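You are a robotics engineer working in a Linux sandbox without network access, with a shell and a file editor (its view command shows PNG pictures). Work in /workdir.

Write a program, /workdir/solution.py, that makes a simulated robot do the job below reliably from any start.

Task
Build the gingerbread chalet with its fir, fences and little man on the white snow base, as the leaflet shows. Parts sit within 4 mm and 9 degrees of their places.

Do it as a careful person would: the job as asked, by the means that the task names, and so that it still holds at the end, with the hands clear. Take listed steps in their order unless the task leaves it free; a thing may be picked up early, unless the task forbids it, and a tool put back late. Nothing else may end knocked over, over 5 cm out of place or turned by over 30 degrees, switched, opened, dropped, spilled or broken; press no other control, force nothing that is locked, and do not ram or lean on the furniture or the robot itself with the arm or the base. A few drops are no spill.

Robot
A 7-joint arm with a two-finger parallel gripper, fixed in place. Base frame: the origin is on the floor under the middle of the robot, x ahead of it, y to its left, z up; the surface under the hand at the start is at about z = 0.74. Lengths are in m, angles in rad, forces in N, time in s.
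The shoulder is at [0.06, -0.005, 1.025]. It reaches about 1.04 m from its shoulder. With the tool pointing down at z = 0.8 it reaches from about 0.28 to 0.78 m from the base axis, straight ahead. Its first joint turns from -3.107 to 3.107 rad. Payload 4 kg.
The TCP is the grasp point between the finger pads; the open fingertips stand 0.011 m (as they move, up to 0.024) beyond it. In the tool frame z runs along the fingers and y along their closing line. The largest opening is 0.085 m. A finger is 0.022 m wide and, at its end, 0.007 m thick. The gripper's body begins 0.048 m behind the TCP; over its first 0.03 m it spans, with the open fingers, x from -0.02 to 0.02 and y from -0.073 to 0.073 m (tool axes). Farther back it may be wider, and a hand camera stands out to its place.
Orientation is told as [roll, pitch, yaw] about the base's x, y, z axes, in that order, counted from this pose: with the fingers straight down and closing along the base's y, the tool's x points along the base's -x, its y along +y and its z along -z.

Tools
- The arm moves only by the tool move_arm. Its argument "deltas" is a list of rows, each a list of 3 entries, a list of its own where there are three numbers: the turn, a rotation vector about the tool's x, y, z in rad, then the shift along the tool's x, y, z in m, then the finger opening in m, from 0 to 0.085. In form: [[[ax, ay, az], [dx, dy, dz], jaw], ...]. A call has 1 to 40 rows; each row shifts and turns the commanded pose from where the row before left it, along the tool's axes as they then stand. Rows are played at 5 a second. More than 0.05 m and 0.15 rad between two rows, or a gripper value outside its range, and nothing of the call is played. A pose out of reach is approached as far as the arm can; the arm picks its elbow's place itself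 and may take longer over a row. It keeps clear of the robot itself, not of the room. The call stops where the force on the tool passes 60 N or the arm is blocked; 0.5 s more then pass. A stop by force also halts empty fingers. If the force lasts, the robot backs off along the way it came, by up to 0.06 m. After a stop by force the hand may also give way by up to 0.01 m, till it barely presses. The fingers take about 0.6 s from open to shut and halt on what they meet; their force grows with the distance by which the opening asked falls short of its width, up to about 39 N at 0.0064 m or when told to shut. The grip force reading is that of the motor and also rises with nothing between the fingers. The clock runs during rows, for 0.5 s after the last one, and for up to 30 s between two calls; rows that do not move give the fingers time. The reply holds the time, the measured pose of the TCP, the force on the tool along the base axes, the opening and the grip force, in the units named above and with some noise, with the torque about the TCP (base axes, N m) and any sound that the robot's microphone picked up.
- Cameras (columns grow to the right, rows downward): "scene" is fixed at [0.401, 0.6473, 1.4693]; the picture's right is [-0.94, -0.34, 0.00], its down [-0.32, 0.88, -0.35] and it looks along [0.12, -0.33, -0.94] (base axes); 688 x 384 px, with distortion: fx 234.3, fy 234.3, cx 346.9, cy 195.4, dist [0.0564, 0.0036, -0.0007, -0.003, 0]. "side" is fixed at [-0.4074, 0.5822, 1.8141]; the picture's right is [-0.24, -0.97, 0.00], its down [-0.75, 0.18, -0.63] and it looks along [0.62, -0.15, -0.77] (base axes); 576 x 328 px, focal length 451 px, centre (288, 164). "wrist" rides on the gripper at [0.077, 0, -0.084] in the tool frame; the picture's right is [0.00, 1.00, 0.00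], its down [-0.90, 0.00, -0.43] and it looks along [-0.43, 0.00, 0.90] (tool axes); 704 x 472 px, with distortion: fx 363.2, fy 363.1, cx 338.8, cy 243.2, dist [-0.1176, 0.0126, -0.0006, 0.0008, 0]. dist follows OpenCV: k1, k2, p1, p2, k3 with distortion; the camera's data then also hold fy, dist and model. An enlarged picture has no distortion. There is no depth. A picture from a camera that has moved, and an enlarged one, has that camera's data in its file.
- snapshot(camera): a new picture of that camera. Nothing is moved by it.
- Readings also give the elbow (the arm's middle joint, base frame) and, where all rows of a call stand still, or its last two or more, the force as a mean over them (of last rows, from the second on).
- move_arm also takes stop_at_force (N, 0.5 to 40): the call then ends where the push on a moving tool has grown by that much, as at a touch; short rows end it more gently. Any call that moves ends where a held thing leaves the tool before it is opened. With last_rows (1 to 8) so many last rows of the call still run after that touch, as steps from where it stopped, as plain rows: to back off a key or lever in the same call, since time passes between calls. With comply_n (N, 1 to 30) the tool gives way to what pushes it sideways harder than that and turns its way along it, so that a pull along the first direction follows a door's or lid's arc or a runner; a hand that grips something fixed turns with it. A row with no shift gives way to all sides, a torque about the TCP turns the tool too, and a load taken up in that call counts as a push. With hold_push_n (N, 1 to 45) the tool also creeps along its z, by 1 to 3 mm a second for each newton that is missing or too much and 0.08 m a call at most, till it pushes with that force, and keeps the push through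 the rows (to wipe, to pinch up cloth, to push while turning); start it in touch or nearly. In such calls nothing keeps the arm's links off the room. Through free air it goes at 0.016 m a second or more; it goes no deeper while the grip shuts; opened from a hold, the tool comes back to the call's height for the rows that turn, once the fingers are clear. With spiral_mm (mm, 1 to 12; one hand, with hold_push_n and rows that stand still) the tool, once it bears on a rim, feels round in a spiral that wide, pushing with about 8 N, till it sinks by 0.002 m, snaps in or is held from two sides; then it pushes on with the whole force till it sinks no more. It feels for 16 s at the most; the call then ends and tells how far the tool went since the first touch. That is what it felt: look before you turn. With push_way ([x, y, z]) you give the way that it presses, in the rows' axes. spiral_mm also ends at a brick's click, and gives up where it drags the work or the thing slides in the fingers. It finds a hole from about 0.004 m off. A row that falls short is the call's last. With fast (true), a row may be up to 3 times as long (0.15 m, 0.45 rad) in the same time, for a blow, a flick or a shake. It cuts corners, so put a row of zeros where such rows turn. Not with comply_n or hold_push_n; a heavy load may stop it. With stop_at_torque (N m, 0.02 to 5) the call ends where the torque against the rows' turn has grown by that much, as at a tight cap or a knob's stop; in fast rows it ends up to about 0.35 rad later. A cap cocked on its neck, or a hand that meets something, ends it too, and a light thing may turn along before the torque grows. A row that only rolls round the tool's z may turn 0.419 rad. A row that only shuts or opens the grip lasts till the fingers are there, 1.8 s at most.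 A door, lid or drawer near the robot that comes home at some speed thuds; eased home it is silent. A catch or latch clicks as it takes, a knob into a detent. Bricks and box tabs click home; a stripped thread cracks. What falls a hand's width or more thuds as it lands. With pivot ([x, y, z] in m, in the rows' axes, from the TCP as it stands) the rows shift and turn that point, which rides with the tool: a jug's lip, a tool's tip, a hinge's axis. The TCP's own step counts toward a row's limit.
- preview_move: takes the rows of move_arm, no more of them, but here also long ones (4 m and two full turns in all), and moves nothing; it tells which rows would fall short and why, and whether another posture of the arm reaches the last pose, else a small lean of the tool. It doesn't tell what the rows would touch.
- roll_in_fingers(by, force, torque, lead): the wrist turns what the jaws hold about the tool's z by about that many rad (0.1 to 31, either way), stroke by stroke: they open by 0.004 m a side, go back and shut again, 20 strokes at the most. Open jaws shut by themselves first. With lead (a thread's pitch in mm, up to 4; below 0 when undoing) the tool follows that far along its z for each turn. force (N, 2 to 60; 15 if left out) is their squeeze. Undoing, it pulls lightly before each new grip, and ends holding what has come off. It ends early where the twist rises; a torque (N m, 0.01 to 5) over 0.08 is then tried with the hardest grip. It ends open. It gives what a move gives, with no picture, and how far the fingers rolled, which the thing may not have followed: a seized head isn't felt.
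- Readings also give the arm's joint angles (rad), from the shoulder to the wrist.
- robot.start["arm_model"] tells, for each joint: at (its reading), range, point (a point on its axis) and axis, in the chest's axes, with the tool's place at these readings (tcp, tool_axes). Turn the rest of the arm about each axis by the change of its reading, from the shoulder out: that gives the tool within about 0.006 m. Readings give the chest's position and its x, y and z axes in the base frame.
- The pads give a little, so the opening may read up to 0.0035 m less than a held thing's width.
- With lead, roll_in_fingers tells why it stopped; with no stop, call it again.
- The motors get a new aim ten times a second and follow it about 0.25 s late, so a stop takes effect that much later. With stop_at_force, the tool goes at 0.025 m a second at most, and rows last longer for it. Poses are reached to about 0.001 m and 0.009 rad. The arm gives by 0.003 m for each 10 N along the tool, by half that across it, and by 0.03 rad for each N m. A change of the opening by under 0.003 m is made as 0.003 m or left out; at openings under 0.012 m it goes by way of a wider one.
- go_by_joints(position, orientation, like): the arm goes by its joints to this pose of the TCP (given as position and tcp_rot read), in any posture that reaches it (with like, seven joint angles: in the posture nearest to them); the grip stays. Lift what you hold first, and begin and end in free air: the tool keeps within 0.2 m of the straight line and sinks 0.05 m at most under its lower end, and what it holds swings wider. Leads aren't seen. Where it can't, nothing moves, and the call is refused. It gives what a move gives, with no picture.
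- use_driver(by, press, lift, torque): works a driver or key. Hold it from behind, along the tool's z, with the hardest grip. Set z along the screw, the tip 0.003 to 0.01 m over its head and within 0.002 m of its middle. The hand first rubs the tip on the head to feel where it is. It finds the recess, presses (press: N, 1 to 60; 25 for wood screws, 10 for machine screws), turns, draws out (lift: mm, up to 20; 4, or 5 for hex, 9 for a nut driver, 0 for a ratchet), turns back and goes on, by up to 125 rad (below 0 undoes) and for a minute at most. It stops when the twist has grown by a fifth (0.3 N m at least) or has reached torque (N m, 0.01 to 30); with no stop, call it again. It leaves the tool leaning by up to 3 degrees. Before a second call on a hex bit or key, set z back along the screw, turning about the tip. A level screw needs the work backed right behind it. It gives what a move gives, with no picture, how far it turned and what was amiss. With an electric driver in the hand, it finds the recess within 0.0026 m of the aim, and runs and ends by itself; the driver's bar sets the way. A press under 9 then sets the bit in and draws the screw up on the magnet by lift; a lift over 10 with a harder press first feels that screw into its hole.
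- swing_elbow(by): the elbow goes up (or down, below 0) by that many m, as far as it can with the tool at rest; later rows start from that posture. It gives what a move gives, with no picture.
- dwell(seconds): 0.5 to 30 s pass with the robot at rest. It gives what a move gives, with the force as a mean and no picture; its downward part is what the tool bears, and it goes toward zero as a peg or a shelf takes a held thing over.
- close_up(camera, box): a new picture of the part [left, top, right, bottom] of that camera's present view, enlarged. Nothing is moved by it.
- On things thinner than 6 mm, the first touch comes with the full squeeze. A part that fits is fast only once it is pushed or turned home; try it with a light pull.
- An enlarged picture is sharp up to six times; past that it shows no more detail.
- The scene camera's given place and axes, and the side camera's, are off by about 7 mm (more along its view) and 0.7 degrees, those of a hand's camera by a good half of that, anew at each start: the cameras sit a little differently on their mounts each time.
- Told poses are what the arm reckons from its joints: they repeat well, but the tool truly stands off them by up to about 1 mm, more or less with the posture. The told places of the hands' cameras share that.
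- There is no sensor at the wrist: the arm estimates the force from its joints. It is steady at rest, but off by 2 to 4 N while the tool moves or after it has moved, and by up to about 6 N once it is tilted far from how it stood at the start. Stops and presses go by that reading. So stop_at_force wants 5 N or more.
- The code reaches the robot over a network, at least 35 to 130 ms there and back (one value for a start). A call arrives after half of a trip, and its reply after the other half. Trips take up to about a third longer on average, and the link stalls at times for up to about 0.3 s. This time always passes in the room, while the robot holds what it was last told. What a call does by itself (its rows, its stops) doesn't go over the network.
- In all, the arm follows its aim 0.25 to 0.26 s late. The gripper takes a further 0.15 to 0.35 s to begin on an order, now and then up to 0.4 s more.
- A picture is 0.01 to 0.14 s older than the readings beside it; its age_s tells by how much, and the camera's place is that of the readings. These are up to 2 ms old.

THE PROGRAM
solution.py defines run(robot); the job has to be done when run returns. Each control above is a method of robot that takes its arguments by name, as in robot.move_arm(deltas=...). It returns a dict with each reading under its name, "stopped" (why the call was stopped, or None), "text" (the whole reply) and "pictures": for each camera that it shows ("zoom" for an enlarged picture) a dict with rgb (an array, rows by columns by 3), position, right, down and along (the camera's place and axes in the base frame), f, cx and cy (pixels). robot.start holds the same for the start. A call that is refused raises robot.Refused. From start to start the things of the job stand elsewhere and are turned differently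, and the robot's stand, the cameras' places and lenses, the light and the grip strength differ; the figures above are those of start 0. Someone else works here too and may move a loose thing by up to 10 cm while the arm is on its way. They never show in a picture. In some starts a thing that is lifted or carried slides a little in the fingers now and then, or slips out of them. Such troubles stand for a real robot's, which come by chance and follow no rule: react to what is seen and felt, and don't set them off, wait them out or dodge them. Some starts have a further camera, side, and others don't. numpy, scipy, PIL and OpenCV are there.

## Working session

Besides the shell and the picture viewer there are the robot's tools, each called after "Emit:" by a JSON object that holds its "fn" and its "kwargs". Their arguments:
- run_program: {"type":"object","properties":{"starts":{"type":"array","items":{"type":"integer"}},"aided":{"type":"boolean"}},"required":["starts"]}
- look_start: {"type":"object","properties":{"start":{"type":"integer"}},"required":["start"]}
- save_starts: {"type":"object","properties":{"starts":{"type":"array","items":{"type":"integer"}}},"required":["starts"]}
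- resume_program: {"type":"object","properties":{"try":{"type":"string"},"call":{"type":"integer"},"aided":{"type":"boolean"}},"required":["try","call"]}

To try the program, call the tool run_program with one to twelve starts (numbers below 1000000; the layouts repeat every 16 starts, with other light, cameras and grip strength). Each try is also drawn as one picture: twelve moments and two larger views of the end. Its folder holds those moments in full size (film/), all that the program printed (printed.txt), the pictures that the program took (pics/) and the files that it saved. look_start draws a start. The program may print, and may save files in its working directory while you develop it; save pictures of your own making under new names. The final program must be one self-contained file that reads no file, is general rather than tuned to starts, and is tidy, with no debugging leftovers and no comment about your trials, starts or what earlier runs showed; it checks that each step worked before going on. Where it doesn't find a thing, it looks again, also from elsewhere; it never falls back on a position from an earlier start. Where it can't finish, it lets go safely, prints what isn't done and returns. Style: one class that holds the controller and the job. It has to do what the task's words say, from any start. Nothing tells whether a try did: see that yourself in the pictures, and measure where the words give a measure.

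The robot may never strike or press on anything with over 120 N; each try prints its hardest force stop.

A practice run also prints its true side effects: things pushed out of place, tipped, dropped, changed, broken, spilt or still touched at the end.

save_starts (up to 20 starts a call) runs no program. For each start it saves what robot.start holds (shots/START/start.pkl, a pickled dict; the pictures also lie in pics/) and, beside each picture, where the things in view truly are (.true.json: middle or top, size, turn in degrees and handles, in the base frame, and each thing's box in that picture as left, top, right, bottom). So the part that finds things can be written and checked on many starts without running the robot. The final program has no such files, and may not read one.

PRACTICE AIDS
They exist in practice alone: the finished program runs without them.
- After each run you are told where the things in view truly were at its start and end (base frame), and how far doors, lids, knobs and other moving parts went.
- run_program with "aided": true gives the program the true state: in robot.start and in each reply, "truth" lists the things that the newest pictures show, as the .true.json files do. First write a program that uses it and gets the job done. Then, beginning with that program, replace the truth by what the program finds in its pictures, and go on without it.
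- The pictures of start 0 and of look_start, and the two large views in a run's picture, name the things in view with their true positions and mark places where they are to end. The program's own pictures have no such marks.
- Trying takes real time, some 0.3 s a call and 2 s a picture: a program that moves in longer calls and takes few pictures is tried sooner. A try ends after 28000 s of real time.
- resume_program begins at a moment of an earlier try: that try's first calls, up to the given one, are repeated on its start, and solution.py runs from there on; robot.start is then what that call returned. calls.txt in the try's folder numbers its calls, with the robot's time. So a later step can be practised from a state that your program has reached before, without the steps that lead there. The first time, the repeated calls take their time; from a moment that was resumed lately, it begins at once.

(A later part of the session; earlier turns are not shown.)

```bash
cd /workdir; cat src/b_cls.py | head -420
```

```text
# ----------------------------------------------------------------------------------- the job

class ChaletBuilder:
    """Looks, plans and moves: takes the parts from their stands and builds the chalet."""

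    def __init__(self, robot):
        self.robot = robot
        self.read(robot.start)
        self.aim, self.jaw = self.tool, min(self.gap, WIDEST)
        self.wrist = self.view_of(robot.start["pictures"]["wrist"])
        self.mount = inverse(self.tool) @ self.wrist.pose
        model, chest = robot.start["arm_model"], 1000 * np.array(robot.start["chest position"])
        self.arm = Record(rest=np.array(model["at"]), limits=np.array(model["range"]),
                          points=1000 * np.array(model["point"]) + chest, axes=unit(np.array(model["axis"])),
                          tool=frame(*model["tool_axes"], at=1000 * np.array(model["tcp"]) + chest))
        self.table = solid(TABLE, np.eye(4), "marble")
        self.board = self.base = self.held = None
        self.adrift, self.balance = True, np.ones(3)
        self.rails, self.parts = [], []
        self.random = np.random.default_rng(0)

    # ------------------------------------------------------------------------------ the arm

    def read(self, reply):
        turn = Rotation.from_euler("xyz", reply["tcp_rot"]).as_matrix() @ TOOL_DOWN
        self.tool = frame(*turn.T, at=1000 * np.array(reply["position"]))
        self.gap, self.squeeze = 1000 * reply["finger_gap"], reply["finger_force"]
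        self.joints = np.array(reply["joint angles"])
        self.force = np.array(reply["ft_force"])
        self.stopped = reply.get("stopped")

    def chain(self, joints):
        """The tool's pose and each joint's point and axis at these joint angles."""
        arm, total, points, axes = self.arm, np.eye(4), [], []
        for point, axis, angle in zip(arm.points, arm.axes, joints - arm.rest):
            points.append(carry(total, point))
            axes.append(total[:3, :3] @ axis)
            step = pose(turn=axis * angle)
            step[:3, 3] = point - step[:3, :3] @ point
            total = total @ step
        return total @ arm.tool, np.array(points), np.array(axes)

    def posture(self, tool):
        """Joint angles, elbow up, that reach this pose with some room to spare, or None."""
        wrist = tool[:3, 3] - 310 * tool[:3, 2] - self.arm.points[1]
        if np.linalg.norm(wrist) > 733:
            return None
        bearing, heading = np.arctan2(wrist[1], wrist[0]), np.arctan2(-tool[0, 1], tool[1, 1])
        joints = np.array([bearing, 0.6, 0, 1.3, 0, 1.2, (heading - bearing) % (2 * np.pi) - np.pi])
        free = [0, 1, 3, 4, 5, 6]
        for _ in range(30):
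            now, points, axes = self.chain(joints)
            error = np.r_[tool[:3, 3] - now[:3, 3], 300 * now[:3, :3] @ difference(now, tool)[3:]]
            if np.linalg.norm(error) < 0.3:
                joints[6] = (joints[6] + np.pi) % (2 * np.pi) - np.pi
                room = np.minimum(joints - self.arm.limits[:, 0], self.arm.limits[:, 1] - joints)
                return joints if room.min() > 0.08 and joints[5] > 0.15 else None
            slope = np.r_[np.cross(axes, now[:3, 3] - points).T, 300 * axes.T][:, free]
            step = slope.T @ np.linalg.solve(slope @ slope.T + 10 * np.eye(6), error)
            joints[free] += step * min(1, 0.5 / abs(step).max())
        return None

    def follow(self, path, jaw=None, step=35.0, rest=0, **options):
        """Moves through the poses in straight lines. Tells whether it got to the end without a stop."""
        self.jaw = self.jaw if jaw is None else min(jaw, WIDEST)
        rows = []
        for target in path:
            start, whole = self.aim, difference(self.aim, target)
            count = int(max(np.linalg.norm(whole[:3]) / step, np.linalg.norm(whole[3:]) / 0.13)) + 1
            for k in range(count):
                ahead = between(start, target, (k + 1) / count)
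                change, self.aim = difference(self.aim, ahead), ahead
                rows.append([change[3:].tolist(), (change[:3] / 1000).tolist(), self.jaw / 1000])
        rows += [[[0, 0, 0], [0, 0, 0], self.jaw / 1000]] * rest
        for first in range(0, len(rows), 40):
            self.read(self.robot.move_arm(deltas=rows[first:first + 40], **options))
            if self.stopped:
                break
        miss = difference(self.aim, self.tool)
        arrived = not self.stopped and np.linalg.norm(miss[:3]) < 4 and np.linalg.norm(miss[3:]) < 0.03
        if not arrived:
            self.aim, self.adrift = self.tool, True
        return arrived

    def set_jaw(self, jaw):
        self.follow([], jaw, rest=1)

    def settle(self, target, within):
        """Corrects the aim at a pose while the tool reads farther off it than allowed."""
        for _ in range(4):
            miss = self.tool[:3, 3] - target[:3, 3]
            if np.abs(miss).max() <= within:
                break
            self.aim = shifted(self.aim, 0.7 * miss)
            if not self.follow([target]):
                return False
        return True

    def load(self, tool, gap=None):
        """The bodies that move with the tool at this pose."""
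        bodies = hand(tool, self.gap if gap is None else gap)
        if self.held:
            bodies.append(solid(self.held.shape, tool @ inverse(self.held.grip)))
        return bodies

    def aloft(self, tool, height):
        """The pose over this one at which all of the load is above the height, drawn in till it is in reach."""
        lowest = min(carry(body.pose, body.shape.corners)[:, 2].min() for body in self.load(tool, 0))
        tool = shifted(tool, UP * max(0.0, height - lowest))
        inward = unit((self.arm.points[1] - tool[:3, 3]) * (1, 1, 0))
        for pull in range(0, 120, 10):
            joints = self.posture(shifted(tool, inward * pull))
            if joints is not None:
                return shifted(tool, inward * pull), joints
        return tool, None

    def travel(self, target, jaw=None):
        """Goes to a pose over the top of all things. Tells whether it got there."""
        things = self.obstacles()
        near = difference(self.aim, target)
        if np.linalg.norm(near[:3]) < 150 and np.linalg.norm(near[3:]) < 0.4 and not self.adrift:
            gaps = (self.gap, self.gap if jaw is None else jaw)
            if all(clearance(self.load(between(self.aim, target, share), gap), things) > 8
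                   for share in np.linspace(0.1, 1, 7) for gap in gaps):
                return self.follow([target], jaw)
        top = max([TABLE_HEIGHT + 120] + [carry(part.pose, part.shape.corners)[:, 2].max()
                                           for part in self.parts if part is not self.held])
        for extra in (25, 50, 80, 120, 170):
            (start, first), (end, last) = self.aloft(self.aim, top + extra), self.aloft(target, top + extra)
            if last is None:
                return False
            first = self.joints if first is None else first
            count = int(np.abs(last - first).max() / 0.12) + 2
            arch = [self.chain(first + (last - first) * k / count)[0] for k in range(1, count)]
            if all(clearance(self.load(tool), things, 20) >= 15 for tool in arch[::2]):
                break
        if not self.follow([start], step=25):
            return False
        if self.adrift:
            self.straighten(start, first)
        if not self.follow(arch + [end], jaw):
            return False
        self.straighten(end, self.joints)
        return self.follow([target], step=25, stop_at_force=25)

    def straighten(self, tool, joints):
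        """Takes up a pose in the posture nearest to these joint angles; the aim is then known exactly again."""
        angles = Rotation.from_matrix(tool[:3, :3] @ TOOL_DOWN).as_euler("xyz")
        try:
            self.read(self.robot.go_by_joints(position=(tool[:3, 3] / 1000).tolist(), orientation=angles.tolist(),
                                              like=joints.tolist()))
        except self.robot.Refused:
            return
        self.aim, self.adrift = (self.tool, True) if self.stopped else (tool, False)

    def withdraw(self):
        """Takes the open hand well above everything."""
        self.follow([self.aloft(self.aim, TABLE_HEIGHT + 280)[0]], step=25)
        self.set_jaw(WIDEST)

    # ---------------------------------------------------------------------------- the scene

    def scene(self):
        """All bodies that a camera may see, as far as they are known."""
        bodies = [self.table] + [body for body in (self.board, self.base) if body] + self.rails
        if self.base:
            bodies.append(solid(SLOT_FLOOR, self.base.pose, "slot"))
        return bodies + [part for part in self.parts if not part.lost]

    def obstacles(self, without=None):
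        bodies = [body for body in self.scene() if body is not without and body is not self.held]
        return bodies + ([solid(LEAFLET_ROOM, self.board.pose @ SIDEWAYS)] if self.board else [])

    def relocate(self, body, where):
        """Gives a body a new pose; the parts built on the base go with it."""
        if body is self.base:
            motion = where @ inverse(body.pose)
            for part in self.parts:
                if part.place is not None:
                    part.pose = motion @ part.pose
        body.pose = where

    def lay_out(self):
        """Expects each part in its stand on the board."""
        self.rails, self.parts = [], []
        for kind, colour, stands, _ in STEPS:
            shape = SHAPES[kind]
            for x, y in stands:
                stand = self.board.pose @ pose((x, y, 0))
                if kind == "candy":
                    cradle = prism([rectangle(10, 24)], 0, 12, spacing=5)
                    self.rails += [solid(cradle, stand @ pose((side, 0, 0)), "rail") for side in (-35, 35)]
                    stand = stand @ pose((0, 0, 14.5), (0, 0, np.pi / 2))
                else:
                    foot = 2 * shape.corners[shape.corners[:, 1] < 1, 0].max()
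                    rail = prism([rectangle(min(foot, 104), 8)], 0, RAIL_HEIGHT, spacing=5)
                    self.rails += [solid(rail, stand @ pose((0, side * (shape.high[2] + 4.5), 0)), "rail")
                                   for side in (-1, 1)]
                self.parts.append(Record(kind=kind, shape=shape, colour=colour, stand=stand @ UPRIGHT,
                                         pose=stand @ UPRIGHT, grip=None, support=0, place=None, lost=False))

    # -------------------------------------------------------------------------------- seeing

    @staticmethod
    def view_of(picture, where=None):
        if where is None:
            where = frame(picture["right"], picture["down"], picture["along"], 1000 * np.array(picture["position"]))
            where[:3, :3] = Rotation.from_matrix(where[:3, :3]).as_matrix()
        rgb = np.asarray(picture["rgb"], np.float32)
        return Record(pose=where, focal=picture["f"], centre=np.array([picture["cx"], picture["cy"]]) - 0.5,
                      bend=picture.get("dist", (0, 0)), size=np.array(rgb.shape[1::-1]), hand=[],
                      light=cv2.GaussianBlur(rgb, (0, 0), 0.7) + 12)

    def look(self, points=None):
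        """A picture from the wrist camera, enlarged to these points."""
        self.wrist.pose = self.tool @ self.mount
        low, high = np.zeros(2), self.wrist.size - 1.0
        if points is not None:
            pixels = project(self.wrist, points)
            half = np.maximum(np.ptp(np.clip(pixels, low, high), axis=0) / 2 + 10, high / 10)
            middle = (np.clip(pixels, low, high).min(0) + np.clip(pixels, low, high).max(0)) / 2
            low, high = np.maximum(middle - half, low), np.minimum(middle + half, high)
        reply = self.robot.close_up(camera="wrist", box=[int(v) for v in (*low, *high)])
        view = self.view_of(reply["pictures"]["zoom"], self.wrist.pose)
        view.tool, view.hand = self.tool, hand(self.tool, self.gap, whole=False)
        return view

    def outline(self, body, view):
        """The points of a body's outline that a view shows, each with the step in colour to be expected there.

        Of a held part, which is seen edge on, the corners within the outline count as well.
        """
        shape, turn, eye = body.shape, body.pose[:3, :3], view.pose[:3, 3]
        points = carry(body.pose, shape.points)
        rays = unit(points - eye)
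        side, cap = (normals @ turn.T for normals in shape.faces)
        border = np.where(shape.hole_rim, dot(cap, rays) < 0, dot(side, rays) * dot(cap, rays) < 0)
        corner = (shape.along[:, 2] > 0.5) & (dot(side, cap) < 0.8) & (body is self.held)
        along = shape.along @ turn.T
        outward = np.cross(along, rays)
        keep = (border | corner & (dot(side, rays) < 0)) & in_picture(view, project(view, points), 6)
        keep &= np.linalg.norm(outward, axis=1) > 0.2
        points, along, outward, side, cap = points[keep], along[keep], unit(outward[keep]), side[keep], cap[keep]
        rim, border, corner = shape.hole_rim[keep], border[keep], corner[keep]
        outward[dot(outward, side + cap * ~rim[:, None]) < 0] *= -1
        depth = np.linalg.norm(points - eye, axis=1)

        sink = UP * -4.5 * (body is self.held)  # a held part may stand higher in a slot than is thought
        bodies = [solid(other.shape, shifted(other.pose, sink), other.colour)
                  for other in self.scene() if other is not body]
        bodies = [body] + bodies + view.hand
        probes = np.vstack([points + outward * by for by in (-0.8, 0.05, 1.0)])
        which, far = (found.reshape(3, -1) for found in first_hits(bodies, eye, unit(probes - eye)))
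        colours = [body.colour if (body.colour, other.colour) in BLENDING else other.colour or body.colour
                   for other in bodies]
        tones = np.array([COLOURS[colour] for colour in colours]) + 12.0
        contrast = 2 * (tones[0] - tones[which[2]]) / (tones[0] + tones[which[2]])
        weights = contrast - 0.93 * contrast.mean(1, keepdims=True)
        keep = (which[0] == 0) & (far[1] > depth - 1) & (corner | contrast.any(1))
        keep &= (far[2] > depth - 1) | corner & (which[2] == 0)
        inset = shape.bevel * (border & ~rim) * np.minimum(abs(dot(outward, side)), abs(dot(outward, cap)))
        expected = dot(weights, contrast)[keep]
        return Record(points=(points - outward * inset[:, None])[keep], along=along[keep], outward=outward[keep],
                      depth=depth[keep], weights=weights[keep], expected=expected,
                      trust=np.clip(expected / 0.4, 0.4, 1))

    def edges(self, body, view, reach):
        """A body's outline in a view, and how well the picture's edges beside each of its points suit it."""
        edges = self.outline(body, view)
        if not len(edges.points):
            return None
        blur = max(1.2 * np.median(edges.depth) / view.focal, reach / 14, 0.12)
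        offsets = np.linspace(-reach - 3 * blur, reach + 3 * blur, 121)
        line = edges.points[:, None] + offsets[:, None] * edges.outward[:, None]
        light = sum(sample(view.light, project(view, line + by * edges.along[:, None])) for by in (-0.6, 0, 0.6))
        width = blur / (offsets[1] - offsets[0])
        sides = np.clip(np.arange(121) + np.rint([[-2.5 * width], [2.5 * width]]).astype(int), 0, 120)
        level = gaussian_filter1d(light, width / 2, axis=1)[:, sides].mean(1)
        change = -2.9 * width * gaussian_filter1d(light, width, axis=1, order=1) / level
        plain = np.linalg.norm(change - 0.6 * change.mean(2, keepdims=True), axis=2) / 0.17
        expected = np.maximum(edges.expected, 0.03)[:, None]
        edges.strength = np.where(expected > 0.03, dot(change, edges.weights[:, None]) / expected, plain)
        edges.span, edges.blur = np.full(len(line), offsets[-1]), np.full(len(line), blur)
        return edges

    def filled(self, body, views):
        """How much of where the views should show a body has its colour, and not that of what lies behind it."""
        shape, votes = body.shape, []
        inside = self.random.uniform(shape.low, shape.high, (400, 3))
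        points = carry(body.pose, inside[covers(shape, inside)])
        for view in views:
            others = [other for other in self.scene() if other is not body]
            eye, pixels = view.pose[:3, 3], project(view, points)
            rays, tints = unit(points - eye), tint([COLOURS[other.colour] for other in others + [body]])
            behind = tints[first_hits(others, eye, rays)[0]]
            seen = tint(sample(view.light, pixels[None])[0] * self.balance - 12)
            keep = (first_hits([body] + others + view.hand, eye, rays)[0] == 0) & in_picture(view, pixels)
            keep &= np.linalg.norm(behind - tints[-1], axis=1) > 0.25
            votes += list(dot(seen - (behind + tints[-1]) / 2, tints[-1] - behind)[keep] > 0)
        return np.mean(votes) if len(votes) > 25 else 1.0

    def fit(self, body, views, spread, reach, pivot=(0, 0, 0)):
        """Moves a body till its outline lies on the views' edges; gives the share of the outline that does.

        The spread tells how far off it may be along and about its own axes, the reach how far its edges may be.
        """
        spread, expected, support = np.maximum(spread, 1e-5), body.pose @ pose(pivot), 0.0
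        for stage, span in enumerate([reach] + [span for span in (4.0, 2.0, 1.2) if span < reach]):
            found = [edges for edges in (self.edges(body, view, span) for view in views) if edges]
            if sum(len(edges.points) for edges in found) < 8:
                return 0.0
            edges = Record(**{name: np.concatenate([vars(e)[name] for e in found]) for name in vars(found[0])})
            axes, rows = body.pose @ pose(pivot), np.arange(len(edges.points))
            outward, arms = edges.outward @ axes[:3, :3], carry(inverse(axes), edges.points)
            slope, telling = (np.c_[way, np.cross(arms, way)] for way in (outward, outward * (abs(outward) > 0.3)))
            trusted = telling.T * edges.trust
            leverage = dot(trusted.T @ np.linalg.inv(trusted @ telling + np.diag(0.3 / spread ** 2)), telling)
            say = np.clip(leverage, 1e-4, 0.15)
            offsets = np.linspace(-1, 1, 121) * edges.span[:, None]
            strength, drift, step = edges.strength, difference(expected, axes), np.zeros(6)
            if stage == 0:
                step = spread * self.best_guess(strength, 60 * slope * spread / edges.span[:, None], say)
            before, after = np.roll(strength, 1, 1), np.roll(strength, -1, 1)
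            peaks = (strength > 0.25) & (strength >= before) & (strength > after)
            bend = np.where(peaks, 2 * strength - before - after, 1.0)
            offsets = offsets + peaks * (after - before) / (2 * bend) * edges.span[:, None] / 60
            for slack in np.geomspace(span / 4, max(span / 10, 0.15), 6):
                slack = np.maximum(slack, 0.7 * edges.blur)[:, None]
                miss = offsets - (slope @ step)[:, None]
                merit = peaks * np.minimum(strength / 0.6, 1) * np.exp(-0.5 * (miss / slack) ** 2)
                best = merit.argmax(1)
                weighted = trusted * merit[rows, best] / (2 * slack[:, 0]) ** 2
                step = np.linalg.solve(weighted @ slope + np.diag(spread ** -2.0),
                                       weighted @ offsets[rows, best] - drift / spread ** 2)
            self.relocate(body, axes @ pose(step[:3], step[3:]) @ inverse(pose(pivot)))
            miss = abs(offsets - (slope @ step)[:, None])
            support = np.average((peaks & (miss < np.maximum(0.45, 1.2 * edges.blur)[:, None])).any(1), weights=say)
        return support

    def best_guess(self, strength, slope, say):
        """Tries motions at random and gives the one that puts the outline's points on the strongest edges."""
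        merit, best = gaussian_filter1d(np.clip(strength, 0, 0.8), 2.0, axis=1), np.zeros(6)
        for kept in (0.0, 0.4, 0.6, 0.7):
            guesses = self.random.normal(size=(1500, 6)) * self.random.uniform(0.2, 1.4, (1500, 1))
            guesses = np.vstack([best, np.where(self.random.random(guesses.shape) < kept, best, guesses)])
            columns = np.clip(np.rint(60 + guesses @ slope.T).astype(int), 0, 120)
            best = guesses[np.argmax(merit[np.arange(len(slope)), columns] @ say / say.sum()
                                     - 0.007 * dot(guesses, guesses))]
        return best

    @staticmethod
    def from_above(view, image, height, corner, size, cell):
        """An image of a view as a map of the level plane at this height, and where the map is in the view."""
        x, y = np.meshgrid(corner[0] + cell * np.arange(size[0]), corner[1] + cell * np.arange(size[1]))
        points = np.dstack([x, y, np.full(x.shape, height)])
        pixels = project(view, points)
        return sample(image, pixels), in_picture(view, pixels) & (carry(inverse(view.pose), points)[..., 2] > 50)

    @staticmethod
    def match(chart, corner, cell, layers, headings):
        """The best place and heading on a map for a pattern of weighted outlines: (merit, x, y, heading)."""
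        radius = int(max(np.hypot(*np.vstack(loops).T).max() for loops, _ in layers) / cell) + 2
        best = (-np.inf,)
        for heading in headings:
            pattern = np.zeros((2 * radius + 1,) * 2, np.float32)
            for loops, weight in layers:
                mask = np.zeros(pattern.shape, np.uint8)
                turned = [np.array(loop) @ pose(turn=(0, 0, heading))[:2, :2].T for loop in loops]
                cv2.fillPoly(mask, [np.int32(16 * (loop / cell + radius)) for loop in turned], 255, cv2.LINE_AA, 4)
                pattern += weight * (mask / mask.sum(dtype=np.float32))
            merit = cv2.filter2D(np.float32(chart), -1, pattern, borderType=cv2.BORDER_CONSTANT)
            _, top, _, (column, row) = cv2.minMaxLoc(merit)
            best = max(best, (top, corner[0] + cell * column, corner[1] + cell * row, heading))
        return best

    def spot_base(self, view):
        """Where a view shows the base's pattern of dark slots in white: (merit, pose)."""
        corner, cell, height = (100, -700), 4.0, TABLE_HEIGHT + BOARD_THICKNESS + BASE_THICKNESS
        red, seen = self.from_above(view, np.log(view.light[..., 0]), height, corner, (225, 375), cell)
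        around = cv2.morphologyEx(red, cv2.MORPH_CLOSE, np.ones((7, 7), np.uint8))
        chart = np.clip(around - red, 0, 1) * seen
        merit, x, y, heading = self.match(chart, corner, cell, ((BASE.loops[1:], 1), (BASE.loops, -2)),
                                          np.radians(np.arange(0, 360, 4)))
        return merit, pose((x, y, height), (0, 0, heading))

    def spot_board(self, views):
        """Where the views show the tan board round the base, its back away from the robot."""
        corner, cell, total, count = self.base.pose[:2, 3] - 600, 4.0, 0, 1e-6
        height = self.base.pose[2, 3] - BASE_THICKNESS
        for view in views:
            tan = np.log(view.light[..., 0] / view.light[..., 2])
            white = np.median(sample(tan, project(view, carry(self.base.pose, SLOT_FLOOR.points))[None]))
            chart, seen = self.from_above(view, np.clip((tan - white) / 0.15 - 1.5, -1, 1), height,
                                          corner, (300, 300), cell)
            total, count = total + chart * seen, count + seen
        rims = [rectangle(780 + grow, 300 + grow) for grow in (-60, 0, 50)]
        _, x, y, heading = self.match(total / count, corner, cell, ((rims[:2], 1), (rims[1:], -1)),
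                                      np.radians(np.arange(0, 180, 1.0)))
        if np.dot((x, y), (-np.sin(heading), np.cos(heading))) < 0:
            heading += np.pi
        return pose((x, y, height), (0, 0, heading))

    def vantage(self, point, distance, heading=0.0, lean=0.0):
        """A free tool pose from which the camera looks at a point, or None.

        The heading counts from the camera's being on the hand's far side, the lean from looking straight down.
        """
        bearing = np.arctan2(point[1], point[0])
        for turn, further in product((0, 0.4, -0.4, 0.8, -0.8, 1.3, -1.3), (0, 50)):
            camera = pose(point, (0, 0, bearing + heading + turn + np.pi / 2)) @ pose(turn=(np.pi + lean, 0, 0))
            tool = camera @ pose((0, 0, -distance - further), (0, 0, np.pi)) @ inverse(self.mount)
            if self.posture(tool) is not None and clearance(self.load(tool, WIDEST), self.obstacles(), 20) >= 20:
                return tool
        return None

    def look_at(self, point, distance, heading=0.0, lean=0.0, points=None):
        """Goes to where the camera sees a point and takes a picture; None where it can't get there."""
        tool = self.vantage(point, distance, heading, lean)
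        if tool is None or not self.travel(tool, None if self.held else WIDEST):
            return None
```

```bash
cd /workdir; sed -n 420,470p src/b_cls.py; cat src/c_job.py
```

```text
            return None
        return self.look(points)

    def survey(self):
        """Finds the base and the board, and how the wrist camera sits on its mount."""
        views = [self.view_of(picture) for picture in self.robot.start["pictures"].values()]
        self.withdraw()
        for _, where in sorted((self.spot_base(view) for view in views), key=lambda found: -found[0]):
            self.base = solid(BASE, where, "snow")
            view = self.look_at(where[:3, 3], 420)
            if view:
                merit, self.base.pose = self.spot_base(view)
                if self.fit(self.base, [view], (5, 5, 4, 0.004, 0.004, 0.04), 14) > 0.5:
                    break
        else:
            return False
        snow = project(view, carry(self.base.pose, SLOT_FLOOR.points))
        self.balance = (np.array(COLOURS["snow"]) + 12) / np.median(sample(view.light, snow[None])[0], axis=0)
        self.board = solid(BOARD, self.spot_board([view] + views[:1]), "board")
        self.lay_out()
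        self.calibrate()
        self.board.pose[2, 3] = self.base.pose[2, 3] - BASE_THICKNESS
        views = [self.look_at(carry(self.board.pose, (x, -10, 0)), 340) for x in (250, -250)]
        if self.fit(self.board, [view for view in views if view], (8, 8, 0.3, 0, 0, 0.02), 25) < 0.4:
            return False
        self.lay_out()
        return True

    def calibrate(self):
        """Sees the base from several sides and finds the camera's mount that makes the views agree."""
        sights = []
        for heading, lean in ((-1.5, -0.1), (-1.5, 0.55), (0, 0.55), (0, -0.1), (1.5, -0.1), (1.5, 0.55)):
            view = self.look_at(self.base.pose[:3, 3], 235, heading, lean, carry(self.base.pose, BASE.corners))
            if view and self.fit(self.base, [view], (5, 5, 4, 0.01, 0.01, 0.015), 16) > 0.5:
                sights.append((view.tool, inverse(view.pose) @ self.base.pose))
        mount, base = self.mount, self.base.pose
        heading = np.arctan2(base[1, 0], base[0, 0])

        def poses(x):
            return mount @ pose(x[:3], x[3:6] / 200), pose(base[:3, 3] + x[6:9], (0, 0, heading + x[9] / 200))

        def misses(x):
            trial, where = poses(x)
            return np.concatenate([difference(where, tool @ trial @ seen) * (1, 1, 1, 150, 150, 150)
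                                   for tool, seen in sights] + [x[:3] / 12, x[3:6] / 5, x[6:] / 100])

        self.mount, self.base.pose = poses(least_squares(misses, np.zeros(10), loss="soft_l1", f_scale=0.6).x)


    def outline_of(self, body, grow=8.0):
        """Points that frame a body in a picture."""
        corners = carry(body.pose, body.shape.corners)
        return np.vstack([corners + grow * np.array(way) for way in product((-1, 1), repeat=3)])

    def outlooks(self, part):
        """Up to three tool poses from which the camera sees a part, each adding the most to those before it."""
        middle, found, chosen = carry(part.pose, part.shape.middle), [], []
        for heading in np.linspace(-2.4, 2.4, 9):
            tool = self.vantage(middle, 190, heading, 0.7)
            if tool is not None:
                view = Record(**{**vars(self.wrist), "pose": tool @ self.mount, "hand": hand(tool, WIDEST, False)})
                seen = self.outline(part, view)
                slope = np.c_[seen.outward, np.cross(seen.points - middle, seen.outward) / 30]
                found.append((tool, slope.T * seen.trust ** 2 @ slope / 3))
        known, last = np.eye(6), self.tool
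        while found and len(chosen) < 3:
            best = np.argmax([np.linalg.slogdet(known + gain)[1] - 0.3 * np.linalg.norm(difference(last, tool)[3:])
                              for tool, gain in found])
            last, gain = found.pop(best)
            known = known + gain
            chosen.append(last)
        return chosen

    def find_at(self, part, where):
        """Looks whether a part is at or near a pose, from one side and in doubt from more."""
        part.pose, views = where, []
        for tool in self.outlooks(part):
            if not self.travel(tool, WIDEST):
                continue
            views.append(self.look(self.outline_of(solid(part.shape, where), 15)))
            tried = []
            for shift, turn in ((1.5, 0.025), (6, 0.15))[:len(views)]:
                part.pose, spread = where, np.r_[[shift] * 3, turn, turn, turn * (part.kind != "candy")]
                support = self.fit(part, views, spread, 3.5 * shift, part.shape.middle)
                tried.append((support - 0.02 * shift - max(0.0, 0.55 - self.filled(part, views)), part.pose))
            support, part.pose = max(tried, key=lambda each: each[0])
            if support > 0.7 - 0.08 * len(views) and (len(views) > 1 or self.apart(part, where) < 0.5):
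                return True
            if support < 0.1 * len(views):
                break
        part.pose = where
        return False

    @staticmethod
    def apart(part, where):
        """How far a part is from a pose, as a share of what is allowed."""
        middle = pose(part.shape.middle)
        miss = difference(where @ middle, part.pose @ middle)
        if part.kind == "candy":
            miss[3:] = np.cross(where[:3, 2], part.pose[:3, 2])
        return max(np.linalg.norm(miss[:3]) / 4, np.linalg.norm(miss[3:]) / np.radians(9))

    def locate(self, part, guesses):
        """Finds a part, trying the likely poses first. Tells whether it did."""
        part.lost = not any(self.find_at(part, where) for where in guesses)
        return not part.lost

    # ------------------------------------------------------------------------------ planning

    @staticmethod
    def grips(kind):
        """The ways to hold a part, each with a cost, the tool's pose in the part's axes and the width held."""
        thickness = 2 * SHAPES[kind].high[2]
        tilts = np.radians(np.arange(-60, 61, 10))
        x_axis, y_axis, z_axis = np.eye(3)
        holds = []
        if kind == "candy":
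            holds = [(abs(tilt) + 0.1 * k, x_axis, (0, 0, 0), tilt, depth - pad_corner(tilt), 2 * CANDY_RADIUS)
                     for tilt in tilts for k, depth in enumerate((3.5, 2.2))]
        for cost, spot, depths in FACE_GRIPS.get(kind, ()):
            holds += [(cost + 0.1 * k + abs(tilt), z_axis, (*spot, 0), tilt, depth, thickness)
                      for tilt in tilts for k, depth in enumerate(depths)]
        for cost, spot, width, depths in EDGE_GRIPS.get(kind, ()):
            holds += [(cost + 0.1 * k + abs(tilt), x_axis, (0, *spot), tilt, depth, width)
                      for tilt in tilts for k, depth in enumerate(depths)]
        if kind == "roof":
            holds += [(0.5 + 0.2 * k + 0.3 * abs(tilt), y_axis, (-3 * np.sin(tilt), 39, pad_corner(tilt) - depth),
                       tilt, 0, ROOF_WIDTH) for tilt in tilts for k, depth in enumerate((8, 3.3, 2.2))]
        for (cost, closing, spot, tilt, depth, width), side in product(holds, (-1, 1)):
            way = pose(turn=closing * tilt)[:3, :3] @ -(z_axis if closing is y_axis else y_axis)
            tool = frame(np.cross(side * closing, way), side * closing, way, spot + (depth - fingertip(width)) * way)
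            askew = tool[2 if closing is y_axis else 1, 0] * (-0.3 if closing is y_axis else 1.5)
            yield Record(cost=cost + max(0.0, askew), tool=tool, width=width)

    def goals(self, part, place):
        """The spots at which a part is in this place on the base."""
        stance = inverse(UPRIGHT) if part.kind == "roof" else np.eye(4)
        return [spot_at(self.base.pose @ each @ inverse(stance), stance, GATES[part.kind], place=each)
                for each in ([place, place @ ABOUT_FACE] if part.kind in TWO_FACED else [place])]

    def stopovers(self, part):
        """The spots at which a part can be set down in an empty stand, to be gripped anew."""
        stances, gates = [np.eye(4)], [gate(RAIL_HEIGHT, (0, 0, part.shape.high[2]), lean=0.26, room=2.2)]
        if part.kind == "roof":
            stances += [pose((side * 39, 58, 0), (0, 0, side * np.pi / 2)) for side in (-1, 1)]
        owners = [other for other in self.parts if other is part or other.place is not None
                  and (part.kind, other.kind) in (("roof", "roof"), ("roof", "wall"))]
        return [spot_at(owner.stand @ facing, stance, gates * (part.kind != "candy"), 0.4 * (owner.kind != part.kind))
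                for owner, facing, stance in product(owners, (np.eye(4), ABOUT_FACE), stances)]

    def origin(self, part, place):
        """The spot at which a part is now."""
        spot = min(self.stopovers(part) + self.goals(part, place),
                   key=lambda spot: self.apart(part, spot.seat @ spot.stance))
        if self.apart(part, spot.seat @ spot.stance) > 7:
            spot = spot_at(pose(part.pose[:3, 3]) @ UPRIGHT)
        return spot_at(spot.seat, inverse(spot.seat) @ part.pose, spot.gates)

    @staticmethod
    def entry(spot):
        """The distance from a spot within which a part must keep to its way."""
        return max([0.0] + [each.height for each in spot.gates])

    def effort(self, part, spot, grip, things):
        """How awkward a grip is on a part at a spot (a cost), or None where it is out of reach or has no room."""
        where, way, entry = spot.seat @ spot.stance, spot.seat[:3, 1], self.entry(spot)
        lifted = [shifted(where @ grip.tool, way * by) for by in (entry / 2, entry + HOVER)]
        backed = [where @ grip.tool @ pose((0, 0, -by)) for by in (0, 20, BACK_OFF)]
        postures, steepness = [], -backed[0][2, 2]
        if steepness < 0.4:
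            return None
        for end in (backed[0], lifted[-1], backed[-1]):
            postures.append(self.posture(end))
            if postures[-1] is None:
                return None
        opened = min(WIDEST, grip.width + (TAKING_ROOM if spot.place is None else LEAVING_ROOM))
        room, itself = 4.5, [solid(part.shape, where)]
        for poses, gap, bodies in ((backed, opened, things + itself), ([backed[0]] + lifted, grip.width, things)):
            for end in poses:
                room = clearance(hand(end, gap), bodies, room)
                if room < 1.5:
                    return None
        strain = max(max(0.0, 0.5 - q[3]) + max(0.0, q[5] - 1.8) + max(0.0, abs(q[6]) - 2.6) for q in postures)
        eye = (lifted[-1] @ self.mount)[:3, 3]
        sight = carry(where, part.shape.points[::20]) + way * (entry + 2) - eye
        hidden = (first_hits(things, eye, unit(sight))[1] < np.linalg.norm(sight, axis=1) - 3).mean()
        return (0.1 * (4.5 - room) + 0.3 * strain + 0.005 * abs(postures[0][6]) + 2 * hidden
                + 2 * max(0.0, 0.65 - steepness) + spot.risk)

    def plan(self, part, place):
        """The first leg of the easiest way to bring a part to its place, if need be by way of stands; or None."""
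        things, grips = self.obstacles(part), sorted(self.grips(part.kind), key=lambda grip: grip.cost)
        spots = [self.origin(part, place)] + self.goals(part, place)
        onward = dict.fromkeys(range(1, len(spots)), 0.0)
        stops = range(len(spots), len(spots) + len(self.stopovers(part)))
        spots += self.stopovers(part)
        effort = lru_cache(None)(lambda spot, k: self.effort(part, spots[spot], grips[k], things))

        def leg(known, other):
            best = (np.inf, 0)
            for k, grip in enumerate(grips):
                if grip.cost < best[0] and effort(known, k) is not None and effort(other, k) is not None:
                    best = min(best, (grip.cost + effort(known, k) + effort(other, k), k))
            return best

        for _ in range(3):
            cost, k, spot = min((first + rest, k, spot) for spot, rest in onward.items() for first, k in [leg(0, spot)])
            if cost < np.inf:
                return Record(cost=cost, grip=grips[k].tool, width=grips[k].width, origin=spots[0], goal=spots[spot])
            onward = {stop: min(2 + rest + leg(spot, stop)[0] for spot, rest in onward.items()) for stop in stops}
            onward = {stop: rest for stop, rest in onward.items() if rest < np.inf}
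            if not onward:
                break
        return None

    def best_order(self, parts, places):
        """The order of a step's places in which its parts are the easiest to put in."""
        def cost(order):
            poses, total = [part.pose for part in parts], 0.0
            for part, place in zip(parts, order):
                plan = self.plan(part, place)
                total += plan.cost if plan else 100.0
                part.pose, part.place = self.base.pose @ place, place
            for part, where in zip(parts, poses):
                part.pose, part.place = where, None
            return total

        return min((places, places[::-1]), key=cost) if len(places) > 1 else places

    # ------------------------------------------------------------------------------ handling

    def grasp(self, part, width):
        """Shuts the fingers on a part, again and again, till they hold it lightly. Tells whether they do.

        The parts break or dent under a full grip, and the force that one closing gives scatters.
        """
        squeeze = 0.75 if part.kind.endswith("fir") else 1.6 if width == ROOF_WIDTH else 0.8
        for attempt in range(20):
            self.set_jaw(width - squeeze)
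            if max(1.6, (2.3 if 12 < width < ROOF_WIDTH else 3.2) - 0.15 * max(0, attempt - 6)) <= self.squeeze < 9:
                return abs(self.gap - width) < 3
            self.set_jaw(width + 5)
        return False

    def holds(self):
        return self.held is not None and self.squeeze > 0.6

    def pick(self, part, plan, sure):
        """Takes a part with the planned grip and lifts it clear. Tells whether the hand holds it."""
        back = pose((0, 0, -BACK_OFF))
        if not self.travel(part.pose @ plan.grip @ back, plan.width + TAKING_ROOM):
            return False
        spread = (2, 0.3, 2, 0.02, 0.02, 0) if part.kind != "candy" else (2, 0.5, 2, 0, 0.02, 0)
        spread = abs(plan.origin.stance[:3, :3].T) @ np.reshape(spread, (2, 3)).T
        views = [self.look(self.outline_of(part))]
        support = self.fit(part, views, spread.T.ravel() * (0.4 if sure else 1), 7)
        if (support < 0.5 or self.filled(part, views) < 0.5) and not sure:
            return False
        take = part.pose @ plan.grip
        if not (self.follow([take @ back]) and self.follow([take], step=10, stop_at_force=10)
                and self.settle(take, 0.8) and self.grasp(part, plan.width)):
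            self.let_go(plan.width)
            return False
        miss = difference(take, self.tool) * (1, 0, 1, 0, 1, 0)
        self.held, part.grip, part.support, part.place = part, plan.grip @ pose(miss[:3], miss[3:]), 0.8, None
        self.pull_out(part, plan.origin)
        return self.holds()

    def pull_out(self, part, spot):
        """Takes the held part clear of a spot, the way that it goes in."""
        height = carry(inverse(spot.seat), (self.aim @ inverse(part.grip) @ inverse(spot.stance))[:3, 3])[1]
        self.follow([shifted(self.aim, spot.seat[:3, 1] * max(0.0, self.entry(spot) + HOVER - height))], step=6)

    def let_go(self, width):
        """Opens the fingers and draws them back."""
        self.set_jaw(width + LEAVING_ROOM)
        self.held = None
        self.follow([self.aim @ pose((0, 0, -BACK_OFF))], step=12)

    def watch(self, part, points=None):
        """Looks how the held part sits in the fingers. Gives the view and how the part has moved, in its own axes."""
        before, outline = part.grip, self.outline_of(solid(part.shape, self.tool @ inverse(part.grip)), 5)
        view = self.look(outline if points is None else np.vstack([outline, points]))
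        part.pose, tried = self.tool @ inverse(before), []
        closing = np.round(abs(before[:3, 1]))
        self.fit(part, [view], np.r_[0.4 * closing, 0.006 * (1 - closing)], 2.5, before[:3, 3])
        centred, downward = part.pose, 0.4 + 0.6 * abs(part.pose[2, :3])
        for sliding in (1.5, 5):
            part.pose, spread = centred, sliding * np.r_[downward * (1 - closing), closing / 50]
            support = self.fit(part, [view], spread, 2 + 2.4 * sliding, before[:3, 3])
            tried.append((support - 0.06 * sliding, support, part.pose))
            if support > part.support - 0.15:
                break
        _, part.support, part.pose = max(tried, key=lambda each: each[0])
        part.grip = inverse(part.pose) @ self.tool
        return view, before @ inverse(part.grip)

    def study(self, part, goal, reach):
        """Looks at the held part and the base in one picture, so that their errors cancel."""
        view, _ = self.watch(part, self.outline_of(solid(part.shape, goal.seat @ goal.stance), 25))
        if goal.place is not None:
            self.fit(self.base, [view], (1.5, 1.5, 0.3, 0.001, 0.001, 0.01), reach)
            goal.seat = self.base.pose @ goal.place @ inverse(goal.stance)

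    @staticmethod
    def holding(part, goal, where):
        """The tool's pose that has the held part at this pose in the axes of its seat."""
        return goal.seat @ where @ goal.stance @ part.grip

    def threading(self, part, goal, tight, aside):
        """The tool's poses that take the held part up to a gate and through it, leaning as far as there is room."""
        things = self.obstacles(part)
        end = np.sign((goal.stance @ part.grip @ self.mount)[0, 3])
        for share, face in product((1.0, 0.7, 0.4, 0.0), tight.faces):
            corner = tight.corner * (end, 1, face)
            towards = tight.room * np.array([end * tight.wall * (tight.tilt > 0), 0, face * (share * tight.lean > 0)])

            def dipped(depth, along, across, tilt, lean):
                at = corner + aside + (0, tight.height - depth, tight.beside) + towards * (along, 0, across)
                turn = pose(turn=(face * lean * share * tight.lean, 0, 0)) @ pose(turn=(0, 0, -end * tilt * tight.tilt))
                return self.holding(part, goal, pose(at) @ turn @ pose(-corner))

            lowest = dipped(2, 0, 0, 1, 1)
            if self.posture(lowest) is not None and clearance(hand(lowest, self.gap), things) > 2.5:
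                break
        stages = [(-3, 0, 0, 0, 0), (-3, -1, -1, 1, 1), (1.4, -1, -1, 1, 1)]
        if tight.tilt:
            stages += [(1.4, 0.7, -1, 1, 1), (1.6, 0.5, -1, 0, 1)]
        if share * tight.lean:
            stages += [(1.6, 0.25, 0.5, 0, 1), (3.0, 0.15, 0.35, 0, 0)]
        stages = np.array(stages + [(3.5, 0, 0, 0, 0)])
        legs = []
        for before, after in zip(stages, stages[1:]):
            count = int(abs(after - before) @ (0.4, 0, 0, 20 * tight.tilt, 20 * tight.lean)) + 1
            legs.append([dipped(*stage) for stage in np.linspace(before, after, count + 1)[1:]])
        return [dipped(*stages[0])] + legs[0], [tool for leg in legs[1:] for tool in leg + leg[-1:]]

    def went_in(self, part, goal, path):
        """Follows a path into a spot. Tells whether the part went along and was not pushed back in the fingers."""
        if not self.follow(path, step=3, stop_at_force=10) or not self.holds():
            return False
        corners = part.shape.corners
        return abs((carry(self.watch(part)[1], corners) - corners) @ goal.stance[1, :3]).max() < 1.5

    def thread(self, part, goal, tight):
        """Takes the held part through a gate; where it doesn't go through, it tries anew a little aside."""
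        for attempt in range(5):
            aside = self.random.normal(size=3) * (1, 0, 1) * min(0.3 * attempt, 0.7)
            approach, passage = self.threading(part, goal, tight, aside)
            if (self.follow(approach, step=8, stop_at_force=12) and self.settle(approach[-1], 0.5)
                    and self.went_in(part, goal, passage)):
                return True
            self.follow([shifted(self.aim, 6 * goal.seat[:3, 1])], step=3)
            if not self.holds():
                break
            self.study(part, goal, 2)
        return False

    def put(self, part, goal):
        """Takes the held part to a spot and down into its seat. Tells whether it is there, still held."""
        entry = self.entry(goal)
        if not self.travel(self.holding(part, goal, pose((0, entry + HOVER, 0)))) or not self.holds():
            return False
        self.study(part, goal, 6)
        self.follow([self.holding(part, goal, pose((0, entry + 5, 0)))], step=8)
        self.study(part, goal, 2)
        if all(self.thread(part, goal, tight) for tight in goal.gates):
            if self.went_in(part, goal, [self.holding(part, goal, pose((0, 0.5, 0)))]) or goal.place is None:
                return self.holds()
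        self.pull_out(part, goal)
        return False

    def bring(self, part, place):
        """Brings a part to its place, starting anew after each mishap. Tells whether it is there."""
        for attempt in range(8):
            plan = self.plan(part, place)
            if plan is None:
                return False
            guesses = [part.pose]
            self.pick(part, plan, sure=attempt > 0)
            for goal in (plan.goal, plan.goal, plan.origin):
                if self.holds() and self.put(part, goal):
                    leans = (0, 0.35, -0.35) if goal.risk else (0,)
                    guesses = [goal.seat @ pose(turn=(lean, 0, 0)) @ goal.stance for lean in leans] + guesses
                    break
            if self.held:
                self.let_go(plan.width)
            if not self.locate(part, guesses):
                return False
            for goal in self.goals(part, place):
                if self.apart(part, goal.seat @ goal.stance) < 0.8:
                    part.place = goal.place
                    return True
        return False

    def build(self):
        if not self.survey():
            print("Not done: the snow base and its board were not found.")
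            return
        for kind, _, _, places in STEPS:
            parts = [part for part in self.parts if part.kind == kind]
            for part, place in zip(parts, self.best_order(parts, places)):
                if not self.bring(part, place):
                    print("Not done:", part.kind)
        self.withdraw()


def run(robot):
    ChaletBuilder(robot).build()
```

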